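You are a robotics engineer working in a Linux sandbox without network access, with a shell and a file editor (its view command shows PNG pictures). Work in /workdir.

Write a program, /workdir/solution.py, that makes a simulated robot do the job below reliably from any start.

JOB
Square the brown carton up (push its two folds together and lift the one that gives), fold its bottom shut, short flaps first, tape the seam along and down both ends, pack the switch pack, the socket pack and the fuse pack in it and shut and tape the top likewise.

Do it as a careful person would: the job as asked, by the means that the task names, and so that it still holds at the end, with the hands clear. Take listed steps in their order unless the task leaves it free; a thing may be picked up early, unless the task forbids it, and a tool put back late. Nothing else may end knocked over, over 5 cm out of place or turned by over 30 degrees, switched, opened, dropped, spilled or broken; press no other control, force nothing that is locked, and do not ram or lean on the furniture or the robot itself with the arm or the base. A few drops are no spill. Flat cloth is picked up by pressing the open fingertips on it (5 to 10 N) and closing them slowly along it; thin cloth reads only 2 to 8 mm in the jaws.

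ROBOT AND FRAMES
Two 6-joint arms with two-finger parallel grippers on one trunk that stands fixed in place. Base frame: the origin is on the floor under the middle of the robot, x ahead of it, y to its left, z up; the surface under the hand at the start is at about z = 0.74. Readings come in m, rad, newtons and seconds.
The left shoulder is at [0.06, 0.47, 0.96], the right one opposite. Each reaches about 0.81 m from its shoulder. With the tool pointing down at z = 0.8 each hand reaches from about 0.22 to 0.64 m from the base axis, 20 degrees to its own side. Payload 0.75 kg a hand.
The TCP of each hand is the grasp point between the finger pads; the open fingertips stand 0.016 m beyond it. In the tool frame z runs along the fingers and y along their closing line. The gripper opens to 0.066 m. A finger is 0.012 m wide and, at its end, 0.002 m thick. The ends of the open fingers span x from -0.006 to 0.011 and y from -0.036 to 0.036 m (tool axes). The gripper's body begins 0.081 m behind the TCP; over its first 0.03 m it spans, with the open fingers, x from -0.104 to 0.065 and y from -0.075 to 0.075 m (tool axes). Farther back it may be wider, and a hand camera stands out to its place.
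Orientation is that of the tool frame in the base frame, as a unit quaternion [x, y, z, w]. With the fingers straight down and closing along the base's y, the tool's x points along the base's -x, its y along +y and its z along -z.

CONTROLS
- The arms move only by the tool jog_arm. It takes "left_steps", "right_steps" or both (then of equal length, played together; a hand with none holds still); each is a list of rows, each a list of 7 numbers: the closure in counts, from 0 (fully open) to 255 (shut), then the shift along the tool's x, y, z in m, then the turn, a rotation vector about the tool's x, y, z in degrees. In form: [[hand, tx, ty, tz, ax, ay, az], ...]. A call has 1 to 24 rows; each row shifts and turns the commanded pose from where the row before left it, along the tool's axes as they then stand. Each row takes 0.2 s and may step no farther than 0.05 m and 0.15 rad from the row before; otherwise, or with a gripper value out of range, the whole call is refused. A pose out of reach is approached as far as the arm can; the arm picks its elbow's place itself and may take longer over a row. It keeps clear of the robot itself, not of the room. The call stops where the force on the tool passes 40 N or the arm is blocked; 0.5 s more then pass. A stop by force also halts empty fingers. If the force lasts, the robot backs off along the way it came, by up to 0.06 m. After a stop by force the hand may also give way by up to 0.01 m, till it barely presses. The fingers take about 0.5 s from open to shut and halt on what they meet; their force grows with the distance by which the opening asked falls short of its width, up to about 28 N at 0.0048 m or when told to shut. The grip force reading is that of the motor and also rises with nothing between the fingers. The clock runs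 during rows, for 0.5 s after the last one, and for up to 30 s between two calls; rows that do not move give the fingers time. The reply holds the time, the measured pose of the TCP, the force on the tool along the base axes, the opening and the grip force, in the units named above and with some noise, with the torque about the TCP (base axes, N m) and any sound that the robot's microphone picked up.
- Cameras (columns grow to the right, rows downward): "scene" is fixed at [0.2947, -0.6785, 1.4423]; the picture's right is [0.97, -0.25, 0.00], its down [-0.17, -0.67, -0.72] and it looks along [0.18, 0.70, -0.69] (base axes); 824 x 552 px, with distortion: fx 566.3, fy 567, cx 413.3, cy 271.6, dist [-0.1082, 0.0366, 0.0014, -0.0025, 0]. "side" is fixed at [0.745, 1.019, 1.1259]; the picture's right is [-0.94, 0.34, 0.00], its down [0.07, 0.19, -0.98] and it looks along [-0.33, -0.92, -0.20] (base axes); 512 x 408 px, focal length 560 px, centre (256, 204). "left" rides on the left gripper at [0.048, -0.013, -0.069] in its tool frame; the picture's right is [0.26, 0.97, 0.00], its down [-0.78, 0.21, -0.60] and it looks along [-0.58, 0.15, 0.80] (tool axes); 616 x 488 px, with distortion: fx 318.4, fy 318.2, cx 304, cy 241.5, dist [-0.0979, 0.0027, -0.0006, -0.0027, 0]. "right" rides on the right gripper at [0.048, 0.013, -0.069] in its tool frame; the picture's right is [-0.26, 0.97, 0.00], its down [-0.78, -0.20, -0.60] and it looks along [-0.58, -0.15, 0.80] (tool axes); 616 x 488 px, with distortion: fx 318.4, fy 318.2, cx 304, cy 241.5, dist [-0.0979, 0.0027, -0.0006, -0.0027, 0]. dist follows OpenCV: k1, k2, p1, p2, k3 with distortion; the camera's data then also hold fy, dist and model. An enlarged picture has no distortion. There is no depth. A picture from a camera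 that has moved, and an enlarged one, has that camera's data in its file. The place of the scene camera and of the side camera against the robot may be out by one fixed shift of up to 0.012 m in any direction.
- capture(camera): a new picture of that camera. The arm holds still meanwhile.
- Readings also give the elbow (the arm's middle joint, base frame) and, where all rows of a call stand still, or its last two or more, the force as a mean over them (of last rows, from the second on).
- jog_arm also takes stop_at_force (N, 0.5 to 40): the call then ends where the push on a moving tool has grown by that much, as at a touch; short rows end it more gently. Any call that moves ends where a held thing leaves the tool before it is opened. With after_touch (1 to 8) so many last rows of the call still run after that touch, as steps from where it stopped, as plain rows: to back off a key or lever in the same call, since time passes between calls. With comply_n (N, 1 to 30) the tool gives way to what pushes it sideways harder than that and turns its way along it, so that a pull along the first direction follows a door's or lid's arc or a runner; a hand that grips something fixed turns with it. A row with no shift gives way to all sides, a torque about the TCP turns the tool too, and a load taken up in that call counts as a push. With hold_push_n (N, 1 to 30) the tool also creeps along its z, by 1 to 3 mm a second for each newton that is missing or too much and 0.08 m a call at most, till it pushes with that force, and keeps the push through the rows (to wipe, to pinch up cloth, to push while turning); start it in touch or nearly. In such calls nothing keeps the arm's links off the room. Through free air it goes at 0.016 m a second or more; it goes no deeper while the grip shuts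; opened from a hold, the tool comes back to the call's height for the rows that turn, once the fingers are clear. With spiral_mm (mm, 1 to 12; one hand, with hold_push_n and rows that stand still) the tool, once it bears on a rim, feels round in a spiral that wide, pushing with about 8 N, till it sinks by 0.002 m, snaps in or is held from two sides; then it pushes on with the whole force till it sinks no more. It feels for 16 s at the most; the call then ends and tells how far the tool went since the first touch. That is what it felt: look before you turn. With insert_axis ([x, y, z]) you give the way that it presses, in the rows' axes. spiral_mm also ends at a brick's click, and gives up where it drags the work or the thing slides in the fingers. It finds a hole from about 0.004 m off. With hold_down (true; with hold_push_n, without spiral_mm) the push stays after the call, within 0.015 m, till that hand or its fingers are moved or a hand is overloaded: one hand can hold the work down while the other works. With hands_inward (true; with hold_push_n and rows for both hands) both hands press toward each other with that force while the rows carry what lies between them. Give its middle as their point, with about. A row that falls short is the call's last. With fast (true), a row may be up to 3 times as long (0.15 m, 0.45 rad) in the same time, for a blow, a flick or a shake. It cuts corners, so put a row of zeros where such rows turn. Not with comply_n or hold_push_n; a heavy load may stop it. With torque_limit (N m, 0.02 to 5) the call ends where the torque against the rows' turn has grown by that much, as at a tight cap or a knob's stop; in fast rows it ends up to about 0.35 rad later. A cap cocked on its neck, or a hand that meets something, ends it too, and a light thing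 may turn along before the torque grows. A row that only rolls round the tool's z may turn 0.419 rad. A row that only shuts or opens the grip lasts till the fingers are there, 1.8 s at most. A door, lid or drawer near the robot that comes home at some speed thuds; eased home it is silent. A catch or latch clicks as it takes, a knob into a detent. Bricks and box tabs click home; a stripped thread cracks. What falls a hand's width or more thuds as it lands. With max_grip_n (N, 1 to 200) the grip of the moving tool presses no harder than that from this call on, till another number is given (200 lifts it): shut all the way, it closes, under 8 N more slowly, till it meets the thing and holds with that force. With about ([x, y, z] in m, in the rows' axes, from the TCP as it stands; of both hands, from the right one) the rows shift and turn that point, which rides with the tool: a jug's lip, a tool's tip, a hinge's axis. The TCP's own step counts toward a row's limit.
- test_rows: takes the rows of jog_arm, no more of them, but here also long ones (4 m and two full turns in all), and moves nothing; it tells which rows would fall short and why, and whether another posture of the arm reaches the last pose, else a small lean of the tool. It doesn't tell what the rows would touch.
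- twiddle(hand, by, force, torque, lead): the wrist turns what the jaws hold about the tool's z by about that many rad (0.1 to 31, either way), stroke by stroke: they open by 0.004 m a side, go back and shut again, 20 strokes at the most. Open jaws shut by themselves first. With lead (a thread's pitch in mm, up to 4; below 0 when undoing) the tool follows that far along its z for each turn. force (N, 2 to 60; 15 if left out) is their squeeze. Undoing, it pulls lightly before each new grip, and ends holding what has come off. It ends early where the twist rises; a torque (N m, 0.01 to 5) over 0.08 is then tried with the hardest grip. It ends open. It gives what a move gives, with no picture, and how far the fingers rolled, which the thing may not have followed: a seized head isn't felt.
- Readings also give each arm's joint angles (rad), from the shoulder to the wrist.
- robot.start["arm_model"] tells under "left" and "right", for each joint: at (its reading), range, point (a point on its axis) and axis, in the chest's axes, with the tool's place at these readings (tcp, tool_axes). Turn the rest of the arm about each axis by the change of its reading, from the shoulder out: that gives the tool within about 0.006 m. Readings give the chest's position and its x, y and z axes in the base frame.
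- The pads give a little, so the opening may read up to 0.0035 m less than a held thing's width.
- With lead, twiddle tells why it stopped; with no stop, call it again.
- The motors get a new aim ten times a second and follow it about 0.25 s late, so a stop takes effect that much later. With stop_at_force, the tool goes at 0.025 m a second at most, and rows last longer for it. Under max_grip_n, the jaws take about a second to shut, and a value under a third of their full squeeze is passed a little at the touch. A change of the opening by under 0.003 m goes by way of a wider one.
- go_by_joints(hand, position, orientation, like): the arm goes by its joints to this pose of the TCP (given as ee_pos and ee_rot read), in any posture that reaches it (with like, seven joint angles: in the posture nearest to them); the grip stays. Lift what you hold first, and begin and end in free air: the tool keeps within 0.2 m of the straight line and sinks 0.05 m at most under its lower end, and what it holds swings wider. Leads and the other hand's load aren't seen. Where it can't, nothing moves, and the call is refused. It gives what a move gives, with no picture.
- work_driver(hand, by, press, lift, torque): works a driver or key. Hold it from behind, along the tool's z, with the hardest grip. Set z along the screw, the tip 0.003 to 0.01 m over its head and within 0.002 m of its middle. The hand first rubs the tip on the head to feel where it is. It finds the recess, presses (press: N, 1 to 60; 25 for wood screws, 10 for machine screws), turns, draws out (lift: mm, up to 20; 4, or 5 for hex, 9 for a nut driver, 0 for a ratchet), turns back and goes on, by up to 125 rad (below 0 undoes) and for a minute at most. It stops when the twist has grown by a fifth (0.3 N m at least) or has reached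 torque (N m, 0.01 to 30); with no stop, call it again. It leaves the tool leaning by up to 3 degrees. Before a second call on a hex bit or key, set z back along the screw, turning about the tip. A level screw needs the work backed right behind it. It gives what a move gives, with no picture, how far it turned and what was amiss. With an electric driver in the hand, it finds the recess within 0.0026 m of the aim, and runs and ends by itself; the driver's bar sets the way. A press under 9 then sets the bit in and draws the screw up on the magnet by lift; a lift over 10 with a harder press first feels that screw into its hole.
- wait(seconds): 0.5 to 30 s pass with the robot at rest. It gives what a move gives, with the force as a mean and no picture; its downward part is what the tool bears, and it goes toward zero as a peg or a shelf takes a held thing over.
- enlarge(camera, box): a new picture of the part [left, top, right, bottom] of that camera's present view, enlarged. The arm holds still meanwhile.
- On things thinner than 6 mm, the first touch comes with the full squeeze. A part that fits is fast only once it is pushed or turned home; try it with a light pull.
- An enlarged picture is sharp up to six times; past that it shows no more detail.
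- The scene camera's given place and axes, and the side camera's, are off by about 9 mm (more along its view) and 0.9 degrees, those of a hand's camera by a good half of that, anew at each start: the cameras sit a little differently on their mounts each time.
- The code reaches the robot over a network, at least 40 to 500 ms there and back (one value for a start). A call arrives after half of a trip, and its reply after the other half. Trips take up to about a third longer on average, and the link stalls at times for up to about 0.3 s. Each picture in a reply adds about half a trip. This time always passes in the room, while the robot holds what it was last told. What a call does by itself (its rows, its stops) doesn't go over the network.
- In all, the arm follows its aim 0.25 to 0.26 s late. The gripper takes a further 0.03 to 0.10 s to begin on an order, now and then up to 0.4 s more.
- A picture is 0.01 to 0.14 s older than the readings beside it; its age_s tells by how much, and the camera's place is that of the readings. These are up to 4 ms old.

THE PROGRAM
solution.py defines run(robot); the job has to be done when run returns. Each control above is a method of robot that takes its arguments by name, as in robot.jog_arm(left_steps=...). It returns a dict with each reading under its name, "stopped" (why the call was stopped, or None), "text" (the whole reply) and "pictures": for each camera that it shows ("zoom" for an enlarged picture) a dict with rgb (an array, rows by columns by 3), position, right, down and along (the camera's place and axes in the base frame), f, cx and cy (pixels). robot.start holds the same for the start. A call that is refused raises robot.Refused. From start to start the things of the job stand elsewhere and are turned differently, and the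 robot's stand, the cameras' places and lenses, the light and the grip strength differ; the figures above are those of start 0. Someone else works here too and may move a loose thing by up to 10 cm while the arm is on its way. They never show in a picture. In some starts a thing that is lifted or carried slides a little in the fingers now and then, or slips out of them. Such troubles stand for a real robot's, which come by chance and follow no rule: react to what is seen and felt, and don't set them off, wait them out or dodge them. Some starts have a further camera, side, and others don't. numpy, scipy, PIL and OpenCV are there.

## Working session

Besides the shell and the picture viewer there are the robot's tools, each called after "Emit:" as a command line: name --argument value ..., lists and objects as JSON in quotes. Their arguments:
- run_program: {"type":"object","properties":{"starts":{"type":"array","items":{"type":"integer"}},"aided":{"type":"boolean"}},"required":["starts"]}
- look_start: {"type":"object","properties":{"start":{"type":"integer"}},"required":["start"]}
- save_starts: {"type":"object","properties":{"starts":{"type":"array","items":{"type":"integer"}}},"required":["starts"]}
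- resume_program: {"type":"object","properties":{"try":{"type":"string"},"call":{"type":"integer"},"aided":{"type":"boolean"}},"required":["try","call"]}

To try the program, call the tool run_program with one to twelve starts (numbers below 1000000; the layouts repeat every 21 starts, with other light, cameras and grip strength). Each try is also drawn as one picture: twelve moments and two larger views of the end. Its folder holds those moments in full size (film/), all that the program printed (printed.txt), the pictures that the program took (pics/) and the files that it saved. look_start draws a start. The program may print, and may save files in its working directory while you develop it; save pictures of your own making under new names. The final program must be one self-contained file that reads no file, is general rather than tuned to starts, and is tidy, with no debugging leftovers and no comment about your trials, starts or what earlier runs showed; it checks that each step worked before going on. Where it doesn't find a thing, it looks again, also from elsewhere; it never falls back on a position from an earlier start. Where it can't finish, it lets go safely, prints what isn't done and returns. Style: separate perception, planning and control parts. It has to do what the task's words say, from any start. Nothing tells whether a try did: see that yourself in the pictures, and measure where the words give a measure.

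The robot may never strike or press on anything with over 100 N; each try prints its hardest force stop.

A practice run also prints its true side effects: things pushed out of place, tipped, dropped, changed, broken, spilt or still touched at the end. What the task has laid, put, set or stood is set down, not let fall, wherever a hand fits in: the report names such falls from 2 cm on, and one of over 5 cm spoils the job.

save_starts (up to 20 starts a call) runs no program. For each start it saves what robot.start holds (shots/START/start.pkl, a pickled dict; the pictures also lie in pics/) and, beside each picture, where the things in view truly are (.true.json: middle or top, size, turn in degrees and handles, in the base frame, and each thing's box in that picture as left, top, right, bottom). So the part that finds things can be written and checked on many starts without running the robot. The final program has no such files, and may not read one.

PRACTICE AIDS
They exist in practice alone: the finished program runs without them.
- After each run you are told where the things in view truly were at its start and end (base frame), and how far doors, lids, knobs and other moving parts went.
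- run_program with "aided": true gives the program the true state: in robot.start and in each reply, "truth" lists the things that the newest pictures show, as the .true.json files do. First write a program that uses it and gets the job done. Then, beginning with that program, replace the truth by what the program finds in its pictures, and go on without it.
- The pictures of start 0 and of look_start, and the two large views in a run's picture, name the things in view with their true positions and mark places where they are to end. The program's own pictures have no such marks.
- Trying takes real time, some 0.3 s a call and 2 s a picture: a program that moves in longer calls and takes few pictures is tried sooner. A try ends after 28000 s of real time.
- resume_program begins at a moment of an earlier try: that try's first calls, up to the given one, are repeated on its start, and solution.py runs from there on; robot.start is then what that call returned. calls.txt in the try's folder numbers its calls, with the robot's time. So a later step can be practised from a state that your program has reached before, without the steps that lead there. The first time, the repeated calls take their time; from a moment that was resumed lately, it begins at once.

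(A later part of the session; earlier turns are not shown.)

```bash
cd /workdir && cat src/p5_moves.py
```

```text
# ======================================================================================
# Planning: where things go
# ======================================================================================

DOWN = np.diag([-1.0, 1.0, -1.0])
WORK = Carton(0.38, -0.09, -42, lying=False, corner=90)    # both hands reach all sides of it here
RELAY = block("relay", (0.49, -0.05, 0), (0.6, 0.07, 1))    # where the right hand leaves a pack for the left
LANE = 0.33                                      # how far from the flat carton's middle the hands reach out low
PACKING_LEAN = {"switch pack": 30, "socket pack": 30, "fuse pack": 10}


def outline(half):
    """Points round a rectangle, at a height at which the packs and the gun are met."""
    return Box("", vec(0, 0, 0), np.eye(3), vec(*half[:2], 0)).edges(0.012)[0][::2] * vec(*half[:2], 0) + 0.765 * Z


def laid(points, places):
    """The points moved to each place (x, y, yaw)."""
    turned = points @ np.swapaxes(axis_turns(2, np.radians(places[..., 2])), -1, -2)
    return turned + (places * vec(1, 1, 0))[..., None, :]


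def gap(points, boxes):
    return np.min([box.distance(points).min(-1) for box in boxes] + [np.ones(points.shape[:-2])], axis=0)


def pack_gap(pack, boxes):
    return gap(laid(outline(np.array(pack.size) / 2), vec(pack.x, pack.y, pack.yaw)), boxes)


def stretch(points, shoulder):
    """How far points on the table lie beyond the place where that shoulder's hand can surely slide things."""
    return np.linalg.norm(points[..., :2] - shoulder[:2], axis=-1) - 0.69


def is_inside(carton, pack):
    return carton.ground().distance(pack.centre) < -0.02


def is_near(thing, place, distance, angle):
    return np.linalg.norm(thing.centre - place.centre) < distance and abs(wrap(thing.yaw - place.yaw)) < angle


def nearer_hand(arms, point):
    """The hand that is to look at a point: the left one, unless it lies well to the right."""
    left, right = (np.linalg.norm(arms[hand].shoulder - point) for hand in HANDS)
    return "left" if left < right + 0.1 else "right"


def with_corner(carton, corner, slid=0.0):
    """The lying carton opened to another angle, its left fold having slid by so much."""
    x, y, _ = carton.centre + (0.075 * (cos(corner) - cos(carton.corner)) + slid) * carton.axes[:, 0]
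    return replace(carton, x=x, y=y, corner=corner)


def work_place(scene):
    """Where the carton is to stand: as near to the best place as the gun leaves room."""
    def room(carton):
        ground = carton.ground()
        return min(gap(laid(outline(ground.half), vec(carton.x, carton.y, carton.yaw)), scene.gun.boxes()), 0.07)
    return max((replace(WORK, y=WORK.y + shift) for shift in (0, 0.01, 0.02, 0.03, 0.04)), key=room)


def work_zone(work):
    """The ground that the standing carton and the hands at its ends take."""
    ground = work.ground()
    return [ground.grown(0.03), ground.grown(vec(0.075, -0.025, 0))]


def squaring_zone(flat):
    """The ground that the flat carton and the hands at its folds take."""
    ground = flat.ground()
    lane = block("lane", (-LANE, -0.022, -1), (LANE, 0.022, 1))
    return [ground.grown(0.012), lane.placed(ground.centre, ground.axes)]


def squaring_place(scene, shoulder):
    """The place for the flat carton that leaves room at both folds and needs the least to be moved.

    If the carton is moved at all, it is to end with some room to spare. A pack that lies
    out of the left shoulder's reach has to be able to pass behind it.
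    """
    farthest = 0.46 if all(stretch(pack.centre, shoulder) < 0.03 for pack in scene.packs.values()) else 0.385
    flat, fixed, options = scene.carton, scene.gun.boxes() + scene.fixtures + [PLATFORM], []
    shifts = np.array([[dx, dy, 0] for dx, dy in itertools.product(np.linspace(-0.14, 0.14, 29), repeat=2)])
    for yaw in {flat.yaw, -78, -90, -102}:
        turned = replace(flat, yaw=yaw)
        places = vec(flat.x, flat.y, yaw) + shifts
        rim = laid(outline(flat.ground().half), places)
        lane = laid(outline((LANE, 0.015)), places)
        moved = np.linalg.norm(shifts, axis=1) + abs(yaw - flat.yaw) / 1000
        spare = 0.01 * (moved > 1e-6)
        faults = np.array([0.006 - gap(rim, fixed), 0.012 - gap(lane, fixed), 0.19 - rim[..., 0].min(-1),
                           -0.05 - scene.on_table(rim).min(-1), places[:, 0] - farthest, -0.235 - places[:, 1]])
        cost = 30 * np.maximum(faults + spare, 0).sum(0) + moved + 6 * spare + (yaw > -72)
        for pack in scene.packs.values():
            points = laid(outline(np.array(pack.size) / 2), vec(pack.x, pack.y, pack.yaw)) - shifts[:, None]
            cost += 0.07 * (gap(points, squaring_zone(turned)) < spare)
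        options.append((cost.min(), *places[cost.argmin()]))
    _, x, y, yaw = min(options)
    return replace(flat, x=x, y=y, yaw=yaw)


def pack_places(scene, pack, zone, work, shoulder):
    """Places to which a pack can slide, with how bad each is: in the zone, or awkward to pack from.

    The first one is where it lies now.
    """
    steps = np.linspace(-0.18, 0.18, 25)
    moves = np.array([(0, 0, 0), *itertools.product(steps, steps, range(-90, 91, 15))])
    start, rim = vec(pack.x, pack.y, pack.yaw), outline(np.array(pack.size) / 2)
    others = [box for own in scene.packs.values() if own.name != pack.name for box in own.boxes()]
    solid = others + scene.gun.boxes() + scene.fixtures + [scene.carton.ground(), PLATFORM]
    for share in (1, 0.75, 0.5, 0.3, 0.15):
        points = laid(rim, start + share * moves)
        free = gap(points, solid) >= min(0.012 * share, gap(laid(rim, start), solid) - 0.001)
        borne = scene.on_table(points).min(-1) >= (0.008 if share == 1 else -0.02)
        moves = moves[free & borne | ~moves.any(1)]
    places = start + moves
    points, lean = laid(rim, places), PACKING_LEAN[pack.name]
    wrists = laid((HAND + TIP[2]) * np.array([[sign * sin(lean), 0, cos(lean)] for sign in (1, -1)]), places)
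    reach = np.linalg.norm(wrists + 0.755 * Z - shoulder, axis=-1).min(-1)
    awkward = np.maximum([reach - 0.555, 0.025 - gap(points, others), 0.1 - gap(points, [work.ground()]),
                          0.25 - points[..., 0].min(-1)], 0).sum(0)
    return places, 10 * np.maximum(0.014 - gap(points, zone), 0) + np.where(stretch(places, shoulder) < 0.005, awkward, 0.3)


# ======================================================================================
# Planning: the hands' moves for each step
# ======================================================================================

def sliding_plans(thing, goal, spot, size):
    """Press the open fingertips on a spot of a thing's top and slide it. Labels are openings."""
    plans = []
    for bearing, lean in itertools.product(range(0, 360, 30), (-36, -27, -15, 0, 15, 27, 36)):
        chord = min(size[0] / max(abs(sin(bearing)), 0.01), size[1] / max(abs(cos(bearing)), 0.01))
        grip = Grip(spot + TIP_WIDTH / 2 * abs(sin(lean)) * Z, turn(Z, bearing) @ turn(Y, -lean) @ DOWN)
        (start, tool), (end, end_tool) = (grip.on(vec(x, y, TABLE), turn(Z, yaw)) for x, y, yaw in (thing, goal))
        opening = min(OPEN, chord - 0.026)
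        plans.append(Plan([[(start + 0.06 * Z, tool)], [(start, tool)], [(end, end_tool)], [(end + 0.06 * Z, end_tool)]],
                          abs(lean) / 100 + 20 * (OPEN - opening), opening))
    return plans


# The carton only gives if each fold is pushed at the height of its crease. With the rear finger on
# the table, the leaning hand's opening sets the height of the front one.
SQUARING_OPENINGS = {"left": 0.0, "right": 0.009}
SQUARING = [(5, 9, 13), (20, 30), (40, 55, 70, 90, 105)]     # angles of the walls, stage by stage
SQUARING_SLIDE = 0.05                            # the left fold comes in by this much, away from the packs


def squaring_plans(arm, carton):
    """Fingertips push the two folds together, and the right one lifts its fold past square.

    Stages: over the fold, beside it, against it, those of SQUARING, and the left hand's retreat.
    """
    u = carton.axes[:, 0]
    inward = u if arm.hand == "left" else -u
    left = vec(carton.x, carton.y, TABLE) - (0.11 + 0.075 * cos(carton.corner)) * u
    half = SQUARING_OPENINGS[arm.hand] / 2 + TIP_THICKNESS
    plans = []
    for sign, aside in itertools.product((1, -1), (0, -15, 15) if arm.hand == "left" else (0,)):
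        def pose(angle, past=0.002, up=0.0):
            angle = max(angle, carton.corner)
            fold = left + (carton.corner < 10) * np.interp(angle, (30, 70), (0, 1)) * (SQUARING_SLIDE * u + 0.002 * Z)
            if arm.hand == "left":
                lean = np.interp(angle, (30, 80), (30, 48))
                tool = turn(u, aside * min((lean - 30) / 10, 1)) @ frame(pointing((u, lean)), sign * u)
            else:
                fold = fold + 0.22 * u + 0.15 * (cos(angle) * u + sin(angle - 2) * Z)
                tool = frame(pointing((-u, 30)), sign * u)
            point = fold + (past - half * cos(30)) * inward + (half * sin(30) + up) * Z
            return point, arm.within_reach(point, tool)

        ends = [(0, 0), (-0.025, 0.008), (-0.055, 0.035)] if arm.hand == "left" else [(0.014, -0.012), *[(0.02, -0.022)] * 2]
        plans.append(Plan([[pose(0, -0.012, 0.06)], [pose(0, -0.012, 0.008), pose(0, -0.008, 0.002)],
                           [pose(0, up=0.0015), pose(0)], *[[pose(angle) for angle in angles] for angles in SQUARING],
                           [pose(105, past, up) for past, up in ends]], abs(aside) / 40))
    return plans


def turning_plans(arm, carton, goal, roll):
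    """Three fingertips clamp the end walls, lift the carton, roll it and set it down.

    The right hand is open and rolls; the left one is shut and serves as a pivot.
    Stages: above, beside, touching, carrying, setting down, letting go, away.
    """
    spot = 0.01 * (Y if carton.lying else -Z if roll else 0 * Z)
    level = turn(Z, -carton.yaw) @ carton.axes
    high, bearing = vec(goal.x - 0.005, goal.y + 0.005, 0.95), -70
    if arm.hand == "left":
        inward, twists, tilts = X, (0, 180, 25, 155, 205, 335), itertools.product((30, 42), (30, 42))
    else:
        inward, twists = -X, [k + twist for k in (0, 180) for twist in (0, -25, 25, -50, 50)]
        tilts = itertools.product((-42, -28, 28, 42), (-45, -30, 30, 45))
    plans = []
    for (first, last), twist in itertools.product(tilts, twists):
        def pose(centre, yaw, rolled, tilt, apart=HALF_LENGTH + BOARD / 2):
            axes = turn(Z, yaw) @ turn(X, rolled) @ level
            tool = (turn(Z, yaw) if arm.hand == "left" else axes) @ turn(X, twist) @ frame(inward, Y)
            normal, way = tool[:, 2], -np.sign(np.cross(tool[:, 1], tool[:, 2])[2]) if arm.hand == "left" else 1
            tool = tool @ turn(Y, way * tilt)
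            point = centre + axes @ spot - apart * normal
            point = point - TIP_WIDTH / 2 * np.clip(3 * tool[:, 0] @ normal, -1, 1) * tool[:, 0]
            return point, arm.within_reach(point, tool) if apart > 0.12 or arm.hand == "left" else tool

        start, end = (carton.centre, carton.yaw, 0), (goal.centre, goal.yaw, roll)
        carry = [pose(carton.centre + 0.035 * Z, *start[1:], first)]
        carry += [pose(high, bearing, roll * share, 30 if arm.hand == "left" else (first + share * (last - first)) / 2)
                  for share in np.linspace(0, 1, abs(roll) // 30 + 1) if roll]
        plans.append(Plan([[pose(carton.centre + 0.12 * Z, *start[1:], first, 0.145)], [pose(*start, first, 0.131)],
                           [pose(*start, first)], carry + [pose(goal.centre + 0.04 * Z, *end[1:], last)],
                           [pose(goal.centre - 0.002 * Z, *end[1:], last)], [pose(*end, last, 0.135)],
                           [pose(goal.centre + 0.13 * Z, *end[1:], last, 0.15)]],
                          (abs(wrap(twist, 180)) + abs(first) + abs(last)) / 200))
    return plans


def flap_plans(arm, carton, long, goal):
    """Shut fingers swing two facing flaps to the goal angle, pushing against each other.

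    Stages: above, beside the flap, swinging, away.
    """
    side = (3 if arm.hand == "left" else 2) if long else (0 if arm.hand == "left" else 1)
    hinge, start = carton.hinge(side)[0], carton.upper[side]
    inward = unit(carton.hinge(side ^ 1)[0] - hinge)
    way = 1 if goal > 0 else -1
    if way < 0:
        leans = (-90, 0), (25, 20)
    else:
        leans = ((-30, 25, 92), (35, 30, 40)) if long else ((-60, 0, 60, 120, 158), (42, 27, 22, 13, 5))
    sweep = np.linspace(min(start, goal - 20) if way > 0 else start, goal, 9)
    if long and arm.hand == "left":
        aside = (25, 38, 0), (15, 30, 0), (10, 15, 0.3)
    else:
        aside = (0, 0, 0), (8, 0, 0.2), *([(8, -12, 0.4), (8, 12, 0.4)] if long else [])
    plans = []
    for sign, (upright, along, cost) in itertools.product((1, -1), aside):
        def pose(angle, radius=None):
            radius = radius or np.interp(angle, (25, 82) if long else (110, 158), (0.057, 0.047))
            point = hinge + radius * (cos(angle) * Z + sin(angle) * inward)
            point = point + way * BOARD * (sin(angle) * Z - cos(angle) * inward)
            slant = pointing((inward, np.interp(angle, *leans) - upright), (carton.axes[:, 0], along))
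            return point, arm.within_reach(point, frame(slant, sign * inward))

        before = sweep[0] - way * 20
        away = [pose(0.65 * goal, 0.062 if long else 0.057), pose(0.35 * goal, 0.075 if way > 0 else 0.062)]
        plans.append(Plan([[pose(np.clip(before + way * 8, -70, 20), 0.125)], [pose(before)],
                           [pose(angle) for angle in sweep], away + [pose(way * 10, 0.135)]], cost))
    return plans


def pressing_plans(arm, carton):
    """Shut fingers hold the nearer short flap down, out of the far long flap's way.

    Stages: above, over the flap, pressing it down, staying there, away.
    """
    u, w, _ = carton.axes.T
    end, across, depth = (-1, -0.02, -0.003) if arm.hand == "left" else (1, -0.028, -0.013)
    plans = []
    for sign, lean in itertools.product((1, -1), (25, 35, 45)):
        def pose(height):
            point = carton.at(end * 0.062, across, SHORT_HINGE + height)
            return point, arm.within_reach(point, frame(pointing((-end * u, lean)), sign * w))

        plans.append(Plan([[pose(0.11)], [pose(0.06)], [pose(0.035), pose(depth)], [pose(depth)] * len(TUCKING),
                           [pose(depth), pose(0.03), pose(0.12)]], abs(lean - 35) / 50))
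    return plans


TUCKING = ((20, OPEN), (44, OPEN), (44, 0.054), (44, 0.042))    # the right hand's tilt and opening


def tucking_plans(arm, carton):
    """The right hand's inner finger holds its short flap down and the outer one folds the far long flap on to it.

    The left hand holds the other short flap. Stages: above, over the flap, holding it down, folding, away.
    """
    if arm.hand == "left":
        return pressing_plans(arm, carton)
    u, w, _ = carton.axes.T
    plans = []
    for sign, lean in itertools.product((1, -1), (10, 20, 30)):
        def pose(across, height, tilt, opening=OPEN, back=0.0):
            tool = turn(u, tilt) @ frame(pointing((-u, lean)), sign * w)
            inner = carton.at(0.064, across, SHORT_HINGE + height) - back * tool[:, 2]
            point = inner + sign * opening / 2 * tool[:, 1]
            return point, arm.within_reach(point, tool)

        plans.append(Plan([[pose(0.056, 0.11, 8)], [pose(0.056, 0.05, 8)], [pose(0.032, 0.04, 5), pose(0.023, -0.014, 3)],
                           [pose(0.021, -0.014, *own) for own in TUCKING],
                           [pose(0.028, -0.012, 30), pose(0.03, -0.01, 30, back=0.04), pose(0.032, 0, 26, back=0.115)]],
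                          abs(lean - 20) / 50))
    return plans


def pack_grips(pack):
    """Grips across a pack, leaning along it. Each comes with a cost."""
    for end, roll, lean, shift in itertools.product((0, 180), (0, 180), (0, 8, 16, 24, 30, 36), (0, 0.012, 0.022, 0.03)):
        if shift < pack.size[0] / 3.5:
            point = turn(Z, end) @ vec(-shift, 0, 0.013 - pack.size[2] / 2)
            yield Grip(point, turn(Z, end) @ turn(Y, -lean) @ DOWN @ turn(Z, roll)), 15 * shift + lean / 200


def pack_slots(scene, pack):
    """Where a pack may go: the two large ones stacked at one end of the floor, the small one at the other."""
    carton, floor = scene.carton, TABLE + 2 * BOARD
    if pack.name == "fuse pack":
        places = [(along, yaw, floor) for along, yaw in ((-0.06, 0), (-0.06, 180), (-0.058, 90), (-0.058, -90))]
    else:
        foot = floor + (pack.name == "socket pack") * PACK_SIZES["switch pack"][2]
        places = [(0.047, yaw, foot) for yaw in (0, 180)]
    return [replace(pack, x=carton.at(along, 0, 0)[0], y=carton.at(along, 0, 0)[1], yaw=carton.yaw + yaw, foot=foot)
            for along, yaw, foot in places]


def picking_plan(pack, grip):
    point, tool = grip.on(pack.centre, pack.axes)
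    return Plan([[(point + 0.06 * Z, tool)], [(point, tool)], [(point + 0.07 * Z, tool)]])


def placing_plan(carton, slot, grip):
    """Stages: over the carton, low inside it, set down, away."""
    point, tool = grip.on(slot.centre, slot.axes)
    aside = carton.axes[:, 0] * (-0.009 if slot.name != "fuse pack" else 0)
    over = aside + (0.925 - slot.foot) * Z
    return Plan([[(point + over, tool)], [(point + aside + 0.006 * Z, tool)],
                 [(point + 0.005 * Z, tool), (point - 0.002 * Z, tool)], [(point + over - 0.03 * Z, tool)]], label=slot)


# The hand slants along the gun's handle, so that the handle's end bears on the palm.
GUN_SLANT = turn(Y, -46) @ np.diag([1.0, -1.0, -1.0])
GUN_GRIP = Grip(vec(0.0455, 0, 0.003) + GUN_SLANT @ TIP, GUN_SLANT)


def gun_plans(gun):
    """The hand may come a little askew; the jaws then draw the gun into line."""
    plans = []
    for askew in (0, -2, 2, -4, 4, -7, 7):
        point, tool = GUN_GRIP.on(gun.centre, gun.axes)
        plans.append(Plan([[(point + height * Z, turn(Z, askew) @ tool)] for height in (0.1, 0.03, 0, 0.12)],
                          abs(askew) / 10))
    return plans


END_RIPS = 3                                     # tape that covers an end is heard to rip off its roll this often
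TRACKS = (-0.006, -0.011, 0.0, -0.006)           # where the roller is aimed beside the seam, try by try

# The roller's way: along the seam, over the shut flaps, and the gun's pitch. It is told into the
# card by as much as makes the soft arm press.
TAPING = {"ready": [(0.16, 0.03, 85)],
          "beside": [(0.147, -0.05, 85)] * 2,
          "up": [(0.106, -0.05, 85), (0.097, -0.05, 85), (0.098, -0.036, 85), (0.098, -0.022, 85), (0.098, -0.008, 85)],
          "over": [(0.092, 0.002, 85), (0.096, 0.009, 85)],
          "on": [(0.094, 0.005, 83), (0.082, 0.003, 77)],
          "held": [(0.068, 0.003, 72), (0.05, 0.002, 70), (0.028, 0.002, 70)],
          "along": [(0, 0.001, 65), (-0.03, 0, 60), (-0.06, -0.001, 52), (-0.09, -0.002, 45)],
          "last": [(-0.107, -0.002, 42)],
          "round": [(-0.121, 0, 40), (-0.14, -0.007, 37)],
          "down": [(-0.112, -0.007, 36), *[(-0.105, height / 1000, 35) for height in range(-7, -48, -5)]],
          "cut": [(-0.126, -0.046, 60), (-0.16, -0.04, 62), (-0.165, 0.07, 66)]}


def taping_pose(carton, grip, along, height, pitch):
    axes = carton.axes @ turn(Y, pitch) @ turn(X, 90)
    return grip.on(carton.at(along, 0, SHUT + height) - axes @ ROLLER, axes)


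def taping_plan(carton, grip, stages=tuple(TAPING)):
    return Plan([[taping_pose(carton, grip, *step) for step in TAPING[name]] for name in stages])


def holding_plans(arm, carton, astride):
    """The left hand holds the carton down: astride the seam at its end, or beside the tape in its middle.

    Stages: above, pressing, away.
    """
    u, w, _ = carton.axes.T
    if astride:
        options = [(carton.at(-0.075, 0, SHUT), frame(pointing((u, 48)), w) @ turn(Z, roll)) for roll in (0, 180)]
    else:
        options = [(carton.at(along, 0.055, SHUT), frame(pointing((u, lean), (-w, 60 - lean)), u) @ turn(Z, roll))
                   for along in (0.02, 0.04) for lean in (35, 22) for roll in range(0, 360, 45)]
    plans = []
    for point, tool in options:
        tool = arm.within_reach(point - 0.02 * Z, tool)
        plans.append(Plan([[(point + 0.075 * Z, tool)], [(point - 0.003 * Z, tool)],
                           [(point + 0.02 * Z, tool), (point + 0.06 * Z - 0.07 * tool[:, 2], tool)]]))
    return plans


# ======================================================================================
# Control: the tape gun's roller
# ======================================================================================

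class Roller:
    """Guides the held gun's roller over a carton. Places count along the seam, across it and over it.

    The gun gives way in the fingers when it presses, which the arm's readings do not show. Toward
    the card this is felt by touch; sideways it is allowed for by aiming at `track` off the seam.
    """

    def __init__(self, mover, carton, grip, track):
        self.mover, self.control, self.carton, self.grip = mover, mover.control, carton, grip
        self.track = self.aside = track
        self.give = np.zeros(3)

    def place(self):
        centre, axes = self.grip.carried(*self.control.pose("right"))
        return (centre + axes @ ROLLER - self.carton.at(0, 0, SHUT)) @ self.carton.axes + self.give

    def roll(self, way, face=None, step=0.004):
        """Roll along the way, feeling the face with that normal if there is one. Returns the sounds heard."""
        heard = len(self.control.sounds)
        for along, height, pitch in way:
            point, tool = taping_pose(self.carton, self.grip, along, height, pitch)
            point = point + self.carton.axes @ (self.aside * Y - self.give)
            stopped = self.mover.follow({"right": [(point, tool)]}, step)
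            self.control.check_hold("right", HANDLE_WIDTH)
            place = self.place()
            if stopped or abs(place[0] - along) > 0.042:
                raise Snag("the gun is held up")
            self.aside = np.clip(self.aside + 0.7 * (self.track - place[1]), -0.025, 0.015)
            if face is not None:
                self.give -= (place @ face - abs(face[0]) * (HALF_LENGTH + BOARD / 2) - ROLLER_RADIUS) * face
                if np.abs(self.give).max() > 0.035:
                    raise Snag("the carton is not felt where it was seen")
        return self.control.sounds[heard:]

    def climb(self, way):
        """Raise the roller till it gets over the first corner. Returns the sounds heard."""
        self.give[0] = 0
        sounds = self.roll(way)
        while self.place()[0] > HALF_LENGTH + 0.001 and self.give[2] > -0.02:
            self.give[2] -= 0.003
            sounds += self.roll(way[-1:])
        return sounds

    def descend(self, way):
        """Roll down the last end till the tape covers it. Returns the sounds heard."""
        if self.place()[2] > 0.001:
            raise Snag("the roller does not get round the corner")
        sounds = []
        for goal in way:
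            if sounds.count("rip") < END_RIPS:
                sounds += self.roll([goal], -X, 0.003)
        return sounds

    def lift_off(self):
        along, _, height = self.place()
        self.control.aim["right"] = self.control.measured("right")
        self.mover.shift("right", 0.12 * along * self.carton.axes[:, 0] + 0.01 * Z, 0.004)
        self.mover.shift("right", (0.1 - height) * Z, 0.01)
```

```bash
cd /workdir && cat src/p3_control.py src/p4_planning.py
```

```text
# ======================================================================================
# Control
# ======================================================================================

FRICTION_LAG = vec(0.0045, 0.011, 0.009, 0.003, 0.003, 0.005)    # rad that each joint trails its aim
SOFTNESS = np.array([[0, 0.0026, 0.003, 0.014, 0.014, 0],        # rad that it gives for each N m of gravity
                     [0.0115, 0.0055, 0.004, 0.02, 0.011, 0.02]])    # and of a push
ROWS_PER_CALL = 24


class Control:
    """Plays joint paths as jog rows, with friction, gravity and the wanted push fed forward."""

    def __init__(self, robot):
        self.robot = robot
        self.arms = {hand: Arm(hand) for hand in HANDS}
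        self.reading = robot.start
        self.sounds = []
        self.aim, self.command, self.trend, self.push = {}, {}, {}, {}
        self.opening = {hand: OPEN for hand in HANDS}
        self.adrift = set(HANDS)                 # hands whose commanded pose is not known exactly
        for hand in HANDS:
            self.take_over(hand)

    def note(self, reply):
        if "left_ee_pos" in reply:
            self.reading = reply
        for line in reply.get("text", "").splitlines():
            if "heard:" in line:
                self.sounds += [sound.strip() for sound in line.split("heard:")[1].split(",")]
        return reply

    def measured(self, hand):
        """Joint angles now; they are worked out from the tool's pose, which is read more finely."""
        read = np.delete(self.reading[hand + "_joint angles"], 2)
        tool = Rotation.from_quat(self.reading[hand + "_ee_rot"]).as_matrix()
        fine = self.arms[hand].read_joints(np.array(self.reading[hand + "_ee_pos"]), tool, read[4] < 0)
        return fine if np.abs(fine - read).max() < 0.015 else read

    def take_over(self, hand):
        """Go on from where the hand is."""
        self.aim[hand] = self.measured(hand)
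        self.command[hand] = self.arms[hand].read_pose(self.aim[hand])
        self.trend[hand], self.push[hand] = np.zeros(6), np.zeros(3)

    def pose(self, hand):
        return self.arms[hand].pose(self.measured(hand))

    def aimed(self, hand):
        return self.arms[hand].pose(self.aim[hand])

    def shortfall(self, hand):
        """From the fingertips to where they are told to be."""
        return self.aimed(hand)[0] - self.pose(hand)[0]

    def force(self, hand):
        return np.array(self.reading[hand + "_contact_force"])

    def width(self, hand):
        return self.reading[hand + "_grip_width"]

    def check_hold(self, hand, width):
        if abs(self.width(hand) - width) > 0.008:
            raise Slip(f"the {hand} hand lost what it held")

    def feed_forward(self, hand, q, trend, push):
        arm = self.arms[hand]
        ahead = q + FRICTION_LAG * trend - (SOFTNESS * arm.torques(q, push)).sum(0)
        return arm.read_pose(np.clip(ahead, JOINT_RANGE[:, 0] + 0.002, JOINT_RANGE[:, 1] - 0.002))

    def rows(self, hand, path, pushes):
        """Jog rows for a joint path, each with the state that it leaves. A new push sets in over the first rows."""
        closure = round(255 * (1 - self.opening[hand] / OPEN))
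        last, trend, (point, tool) = self.aim[hand], self.trend[hand], self.command[hand]
        out = []
        for k, q in enumerate(path):
            trend = np.clip(trend + (q - last) / 0.0007, -1, 1)
            last, force = q, pushes[k] + (self.push[hand] - pushes[0]) * max(0, 1 - (k + 1) / min(len(path), 4))
            goal, goal_tool = self.feed_forward(hand, q, trend, force)
            shift, twist = tool.T @ (goal - point), to_rotvec(tool.T @ goal_tool)
            shift *= min(1, 0.049 / max(np.linalg.norm(shift), 1e-9))
            twist *= min(1, 0.149 / max(np.linalg.norm(twist), 1e-9))
            point, tool = point + tool @ shift, tool @ from_rotvec(twist)
            out.append(([closure, *shift.tolist(), *np.degrees(twist).tolist()], (q, trend, force, (point, tool))))
        return out

    def play(self, paths, hold=0, push=None, squeeze=0, **options):
        """Play the hands' joint paths together. Returns why the move was stopped, or None.

        The fingertips push with the forces in `push`, and toward each other with `squeeze`.
        """
        count = max(len(path) for path in paths.values()) + hold
        paths = {hand: np.array([*path, *[path[-1]] * (count - len(path))]) for hand, path in paths.items()}
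        pushes = {hand: np.zeros((count, 3)) + (push or {}).get(hand, 0) for hand in paths}
        if squeeze:
            tips = {hand: self.arms[hand].pose(path)[0] for hand, path in paths.items()}
            pushes = {hand: own + squeeze * unit(tips[other(hand)] - tips[hand]) for hand, own in pushes.items()}
        rows = {hand: self.rows(hand, path, pushes[hand]) for hand, path in paths.items()}
        for first in range(0, count, ROWS_PER_CALL):
            parts = {hand: own[first:first + ROWS_PER_CALL] for hand, own in rows.items()}
            steps = {hand + "_steps": [row for row, _ in part] for hand, part in parts.items()}
            reply = self.note(self.robot.jog_arm(**steps, **options))
            if reply["stopped"]:
                for hand in HANDS:
                    self.take_over(hand)
                self.adrift = set(HANDS)
                return reply["stopped"]
            for hand, part in parts.items():
                self.aim[hand], self.trend[hand], self.push[hand], self.command[hand] = part[-1][1]
        return None

    def settle(self, hand, tolerance=0.004):
        """In free air: put the hand on its aim by its joints if it has come to rest off it."""
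        q = self.aim[hand]
        askew = np.linalg.norm(to_rotvec(self.pose(hand)[1].T @ self.aimed(hand)[1]))
        if hand not in self.adrift and np.linalg.norm(self.shortfall(hand)) < tolerance and askew < 0.025:
            return
        trend = np.clip((q - self.measured(hand)) / 0.003, -1, 1)
        point, tool = self.feed_forward(hand, q, trend, np.zeros(3))
        try:
            self.note(self.robot.go_by_joints(hand=hand, position=point.tolist(), like=np.insert(q, 2, 0).tolist(),
                                              orientation=Rotation.from_matrix(tool).as_quat().tolist()))
        except self.robot.Refused:
            self.take_over(hand)
            return
        self.command[hand], self.trend[hand] = (point, tool), trend
        self.adrift.discard(hand)

    def grip(self, hand, opening, **options):
        self.opening[hand] = opening
        return self.play({hand: [self.aim[hand]]}, **options)

    def wait(self, seconds):
        self.note(self.robot.wait(seconds=seconds))

    def capture(self, hand):
        return self.note(self.robot.capture(camera=hand))["pictures"][hand]


# ======================================================================================
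# Planning: paths
# ======================================================================================

@dataclass
class Plan:
    """One way to do a move with one hand: its stages are lists of fingertip poses."""
    stages: list
    cost: float = 0.0
    label: object = None
    path: np.ndarray = None
    room: float = -1.0
    score: float = -99.0


class Planner:
    """Finds joint paths that keep the arms within their range and clear of the scene."""

    def __init__(self, control, scene):
        self.control, self.scene, self.arms = control, scene, control.arms
        self.random = np.random.default_rng(0)

    def clearance(self, hand, q, boxes, opening=None, touch=(), partner=None):
        """Least distance of each posture from the table, the boxes and the other arm.

        Fingers and load may touch what `touch` names; `partner` is the other arm's posture.
        """
        arm = self.arms[hand]
        centres, radii = arm.spheres(np.nan_to_num(q), self.control.opening[hand] if opening is None else opening)
        may_touch = np.arange(len(radii)) < FINGERS
        first = FINGERS + len(BODY_SPHERES)
        may_touch[first:first + len(arm.held)] = True
        gaps = centres[..., 2] - TABLE - radii + ("table" in touch) * may_touch
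        for box in boxes:
            gaps = np.minimum(gaps, box.distance(centres) - radii + box.name.startswith(tuple(touch)) * may_touch)
        from_base = np.linalg.norm(centres - (arm.shoulder - 0.05 * Z), axis=-1) - 0.085 - radii
        gaps[..., :-4] = np.minimum(gaps, from_base)[..., :-4]
        if partner is not None:
            others, other_radii = self.arms[other(hand)].spheres(partner, self.control.opening[other(hand)])
            apart = np.linalg.norm(centres[..., :, None, :] - others[..., None, :, :], axis=-1) - other_radii
            gaps = np.minimum(gaps, apart.min(-1) - radii)
        return gaps.min(-1)

    def rank(self, hand, plans, boxes, opening=None, touch=(), flips=(False, True), room=0.015):
        """The plans that the arm can follow, best first, each with its joint path."""
        arm, out = self.arms[hand], []
        for plan in plans:
            points, tools = interpolate([pose for stage in plan.stages for pose in stage])
            for flipped in flips:
                path = arm.joints(points, tools, flipped)
                margin = min(joint_margin(path).min(), 0.6 - np.abs(np.diff(path, axis=0)).max(initial=0))
                if not margin > 0.015:
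                    continue
                gap = self.clearance(hand, path, boxes, opening, touch).min()
                travel = np.abs(path[0] - self.control.aim[hand]).sum()
                score = min(margin / 0.2, 1) + 2 * min(gap / room, 1) - plan.cost - 0.02 * travel
                out.append(replace(plan, path=path, room=gap, score=score))
        return sorted(out, key=lambda plan: -plan.score)

    def pair(self, ranked, least=-0.004):
        """The best plans for both hands, of equally many stages, that keep the hands apart."""
        options = sorted(itertools.product(ranked["left"][:8], ranked["right"][:8]),
                         key=lambda both: -both[0].score - both[1].score)
        best = None
        for left, right in options:
            if min(left.room, right.room) < least:
                continue
            joints = {}
            for hand, plan in zip(HANDS, (left, right)):
                poses = [pose for stage in plan.stages for pose in stage]
                joints[hand] = self.arms[hand].joints(*map(np.array, zip(*poses)), plan.path[0, 4] < 0)
            apart = self.clearance("left", joints["left"], [], touch=("table",), partner=joints["right"]).min()
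            score = left.score + right.score + 2 * min(apart / 0.015, 1)
            if apart > least and (best is None or score > best[0]):
                best = score, {"left": left, "right": right}
        if best is None:
            raise Failure("the hands cannot both reach their places")
        return best[1]

    def along(self, ways, step):
        """Joint paths that take each hand straight through its poses, all in step."""
        ways = {hand: [self.control.aimed(hand), *poses] for hand, poses in ways.items()}
        paths = {hand: [] for hand in ways}
        for k in range(len(next(iter(ways.values()))) - 1):
            count = max(len(interpolate(way[k:k + 2], step, 0.11)[0]) - 1 for way in ways.values())
            share = np.arange(1, count + 1)[:, None] / count
            for hand, way in ways.items():
                (p0, r0), (p1, r1) = way[k:k + 2]
                paths[hand] += list(self.arms[hand].joints(
                    p0 + (p1 - p0) * share, r0 @ from_rotvec(to_rotvec(r0.T @ r1) * share),
                    self.control.aim[hand][4] < 0))
        for hand, path in paths.items():
            last = self.control.aim[hand]
            for k, q in enumerate(path):             # hold still at a pose that cannot be taken
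                usable = np.abs(q - last).max() < 1.0 and np.all(np.abs(q - np.clip(q, *JOINT_RANGE.T)) < 0.1)
                path[k] = last = np.clip(q, *JOINT_RANGE.T) if usable else last
        return paths

    def joint_line(self, hand, postures):
        """Rows along straight joint moves. The wrist bends through straight with all else still."""
        corners = [postures[0]]
        for a, b in zip(postures, postures[1:]):
            if a[4] * b[4] < 0:
                middle = a + (b - a) * a[4] / (a[4] - b[4])
                corners += [np.r_[middle[:4], math.copysign(0.26, end[4]), middle[5]] for end in (a, b)]
            corners.append(b)
        path = []
        for a, b in zip(corners, corners[1:]):
            points, tools = self.arms[hand].pose(a + (b - a) * np.linspace(0, 1, 9)[:, None])
            twists = np.arccos(np.clip(((tools[1:] * tools[:-1]).sum((1, 2)) - 1) / 2, -1, 1))
            count = math.ceil(max(8 * np.linalg.norm(np.diff(points, axis=0), axis=1).max() / 0.038,
                                  8 * twists.max() / 0.12, np.abs(b - a).max() / 0.15, 1))
            path += list(a + (b - a) * np.arange(1, count + 1)[:, None] / count)

    def transit(self, hand, goal, allowed=None):
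        """A path through free air to the posture, or None. `allowed` may rule out postures."""
        arm, start = self.arms[hand], self.control.aim[hand]
        boxes, partner = self.scene.boxes(), self.control.aim[other(hand)]
        ends = self.clearance(hand, np.array([start, goal]), boxes, partner=partner)

        def lifted(q, height):
            point, tool = arm.pose(q)
            point = point + height * Z
            return arm.joints(point, arm.within_reach(point, tool), q[4] < 0)

        def routes():
            yield []
            for up, down in ((0, 0.06), (0.06, 0), (0.06, 0.06), (0.13, 0.06), (0.06, 0.13), (0.14, 0.14)):
                yield [lifted(q, height) for q, height in ((start, up), (goal, down)) if height]
            for attempt in range(240):
                spread = (0.1 + attempt / 400) * vec(1, 0.7, 0.7, 1.5, 1.2, 1.5)
                vias = [start + (goal - start) * share + spread * self.random.normal(vec(0, -1, 0, 0, 0, 0))
                        for share in ((0.5,), (0.2, 0.8))[attempt % 2]]
                if attempt % 3 == 0:
                    vias = [lifted(start, 0.08), *vias, lifted(goal, 0.08)]
                yield vias

        best = None
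        for vias in routes():
            if any(not joint_margin(q) > 0.05 for q in vias):
                continue
            path = self.joint_line(hand, [start, *vias, goal])
            if allowed is not None and not allowed(path):
                continue
            points = arm.pose(path)[0]
            needed = np.minimum.reduce([np.full(len(path), 0.03)] + [
                gap - 0.004 + 0.15 * np.linalg.norm(points - arm.pose(q)[0], axis=1)
                for gap, q in zip(ends, (start, goal))])
            spare = (self.clearance(hand, path, boxes, partner=partner) - needed).min()
            if spare >= 0:
                return path
            if spare > -0.012 and (best is None or spare > best[0]):
                best = spare, path
        return None if best is None else best[1]

    def viewpoints(self, hand, target, distance, slope, used, side):
        """Postures from which a hand's camera sees the target over the fingers, best first.

        The view should look down by about `slope`, differ from those from the places `used`
        and come from the level direction `side`, if there is one.
        """
        arm, partner = self.arms[hand], self.control.aim[other(hand)]
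        bearing, down, roll, flipped = (own.ravel() for own in np.meshgrid(
            np.arange(0, 360, 15), np.arange(25, 86, 10), np.arange(0, 360, 30), (False, True)))
        sight = axis_turns(2, np.radians(bearing)) @ axis_turns(1, np.radians(90 + down))
        tools = sight @ axis_turns(2, np.radians(roll)) @ turn(X, -15) @ arm.camera[1].T
        eyes = target - distance * sight[..., 2]
        q = arm.joints(eyes + tools @ (TIP - arm.camera[0]), tools, flipped)
        able = joint_margin(q) > 0.1
        q, eyes, down = q[able], eyes[able], down[able]
        gap = self.clearance(hand, q, self.scene.boxes(), OPEN, partner=partner)
        score = (np.minimum(joint_margin(q) / 0.3, 1) + 2 * np.minimum(gap / 0.05, 1) - np.abs(down - slope) / 25
                 - 0.2 * np.abs(q - self.control.aim[hand]).sum(1))
        if side is not None:
            score -= 4 * np.linalg.norm(unit((eyes - target)[:, :2]) - side[:2], axis=1)
        for place in used:
            score -= 3 * np.clip((unit(eyes - target) @ unit(place - target) - 0.6) / 0.4, 0, 1)
        centres, radii = self.arms[other(hand)].spheres(partner)
        for share in (0.35, 0.6, 0.85):
            apart = np.linalg.norm((target + share * (eyes - target))[:, None] - centres, axis=-1) - radii
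            score -= np.clip(1 - apart.min(1) / 0.08, 0, 2)
        return [q[k] for k in np.argsort(-score) if gap[k] > 0.025]


class Mover:
    """Carries out planned moves."""

    def __init__(self, control, planner):
        self.control, self.planner, self.arms = control, planner, control.arms

    def follow(self, ways, step=0.02, hold=0, **options):
        """Move the hands straight through their poses. Returns why they stopped, or None."""
        return self.control.play(self.planner.along(ways, step), hold, **options)

    def insist(self, ways, limit=0.025):
        """Follow the poses one by one, leading each hand by what the load holds it back.

        Returns whether the hands got through.
        """
        lead = {hand: np.zeros(3) for hand in ways}
        for poses in zip(*ways.values()):
            goals = dict(zip(ways, poses))
            if self.follow({hand: [(point + lead[hand], tool)] for hand, (point, tool) in goals.items()}, 0.01):
                return False
            for hand, (point, _) in goals.items():
                if np.linalg.norm(point - self.control.pose(hand)[0]) > 0.035:
                    return False
                behind = self.control.shortfall(hand)
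                lead[hand] = 0.8 * behind * min(1, limit / max(np.linalg.norm(behind), 1e-6))
        return True

    def shift(self, hand, by, step=0.02, **options):
        point, tool = self.control.aimed(hand)
        return self.follow({hand: [(point + by, tool)]}, step, **options)

    def try_reach(self, hand, goal, allowed=None, hold=0):
        """Bring a hand to a posture through free air. Returns whether it got there."""
        for _ in range(3):
            path = self.planner.transit(hand, goal, allowed)
            if path is None:
                break
            stopped = self.control.play({hand: path}, hold)
            if stopped and "left the tool" in stopped:
                if len(self.arms[hand].held):
                    raise Slip(f"the {hand} hand lost what it held")
            elif stopped:
                self.shift(hand, 0.03 * Z)
            elif np.abs(self.control.measured(hand) - goal).max() < 0.15:
                return True
            else:
                self.control.take_over(hand)
                self.control.adrift.add(hand)
        return False

    def reach(self, hand, goal, allowed=None):
        """Put a hand exactly into a posture, parking the other one if it is in the way."""
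        if not self.try_reach(hand, goal, allowed):
            if not len(self.arms[other(hand)].held):
                self.park(other(hand))
            if not self.try_reach(hand, goal, allowed):
                raise Failure(f"the {hand} hand finds no free way")
        self.control.settle(hand)

    def reach_both(self, goals):
        """Bring both hands to their postures, first the one whose goal the other does not block."""
        def blocked(hand):
            return self.planner.clearance(hand, goals[hand], [], touch=("table",),
                                          partner=self.control.aim[other(hand)]) < 0.03
        order = sorted(HANDS, key=blocked)
        if blocked(order[0]):
            self.park(order[1])
        for hand in order:
            self.reach(hand, goals[hand])
        if np.abs(self.control.aim[order[0]] - goals[order[0]]).max() > 0.05:
            self.reach(order[0], goals[order[0]])

    def park(self, hand):
        """Take a hand up to its own side, away from the table."""
        now = self.control.aim[hand]
        goal = vec(0.25, -0.35, 1.75, np.clip(now[3], -0.6, 0.6), math.copysign(0.8, now[4]), now[5])
        path = self.planner.transit(hand, goal)
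        if path is not None:
            self.control.play({hand: path})
```

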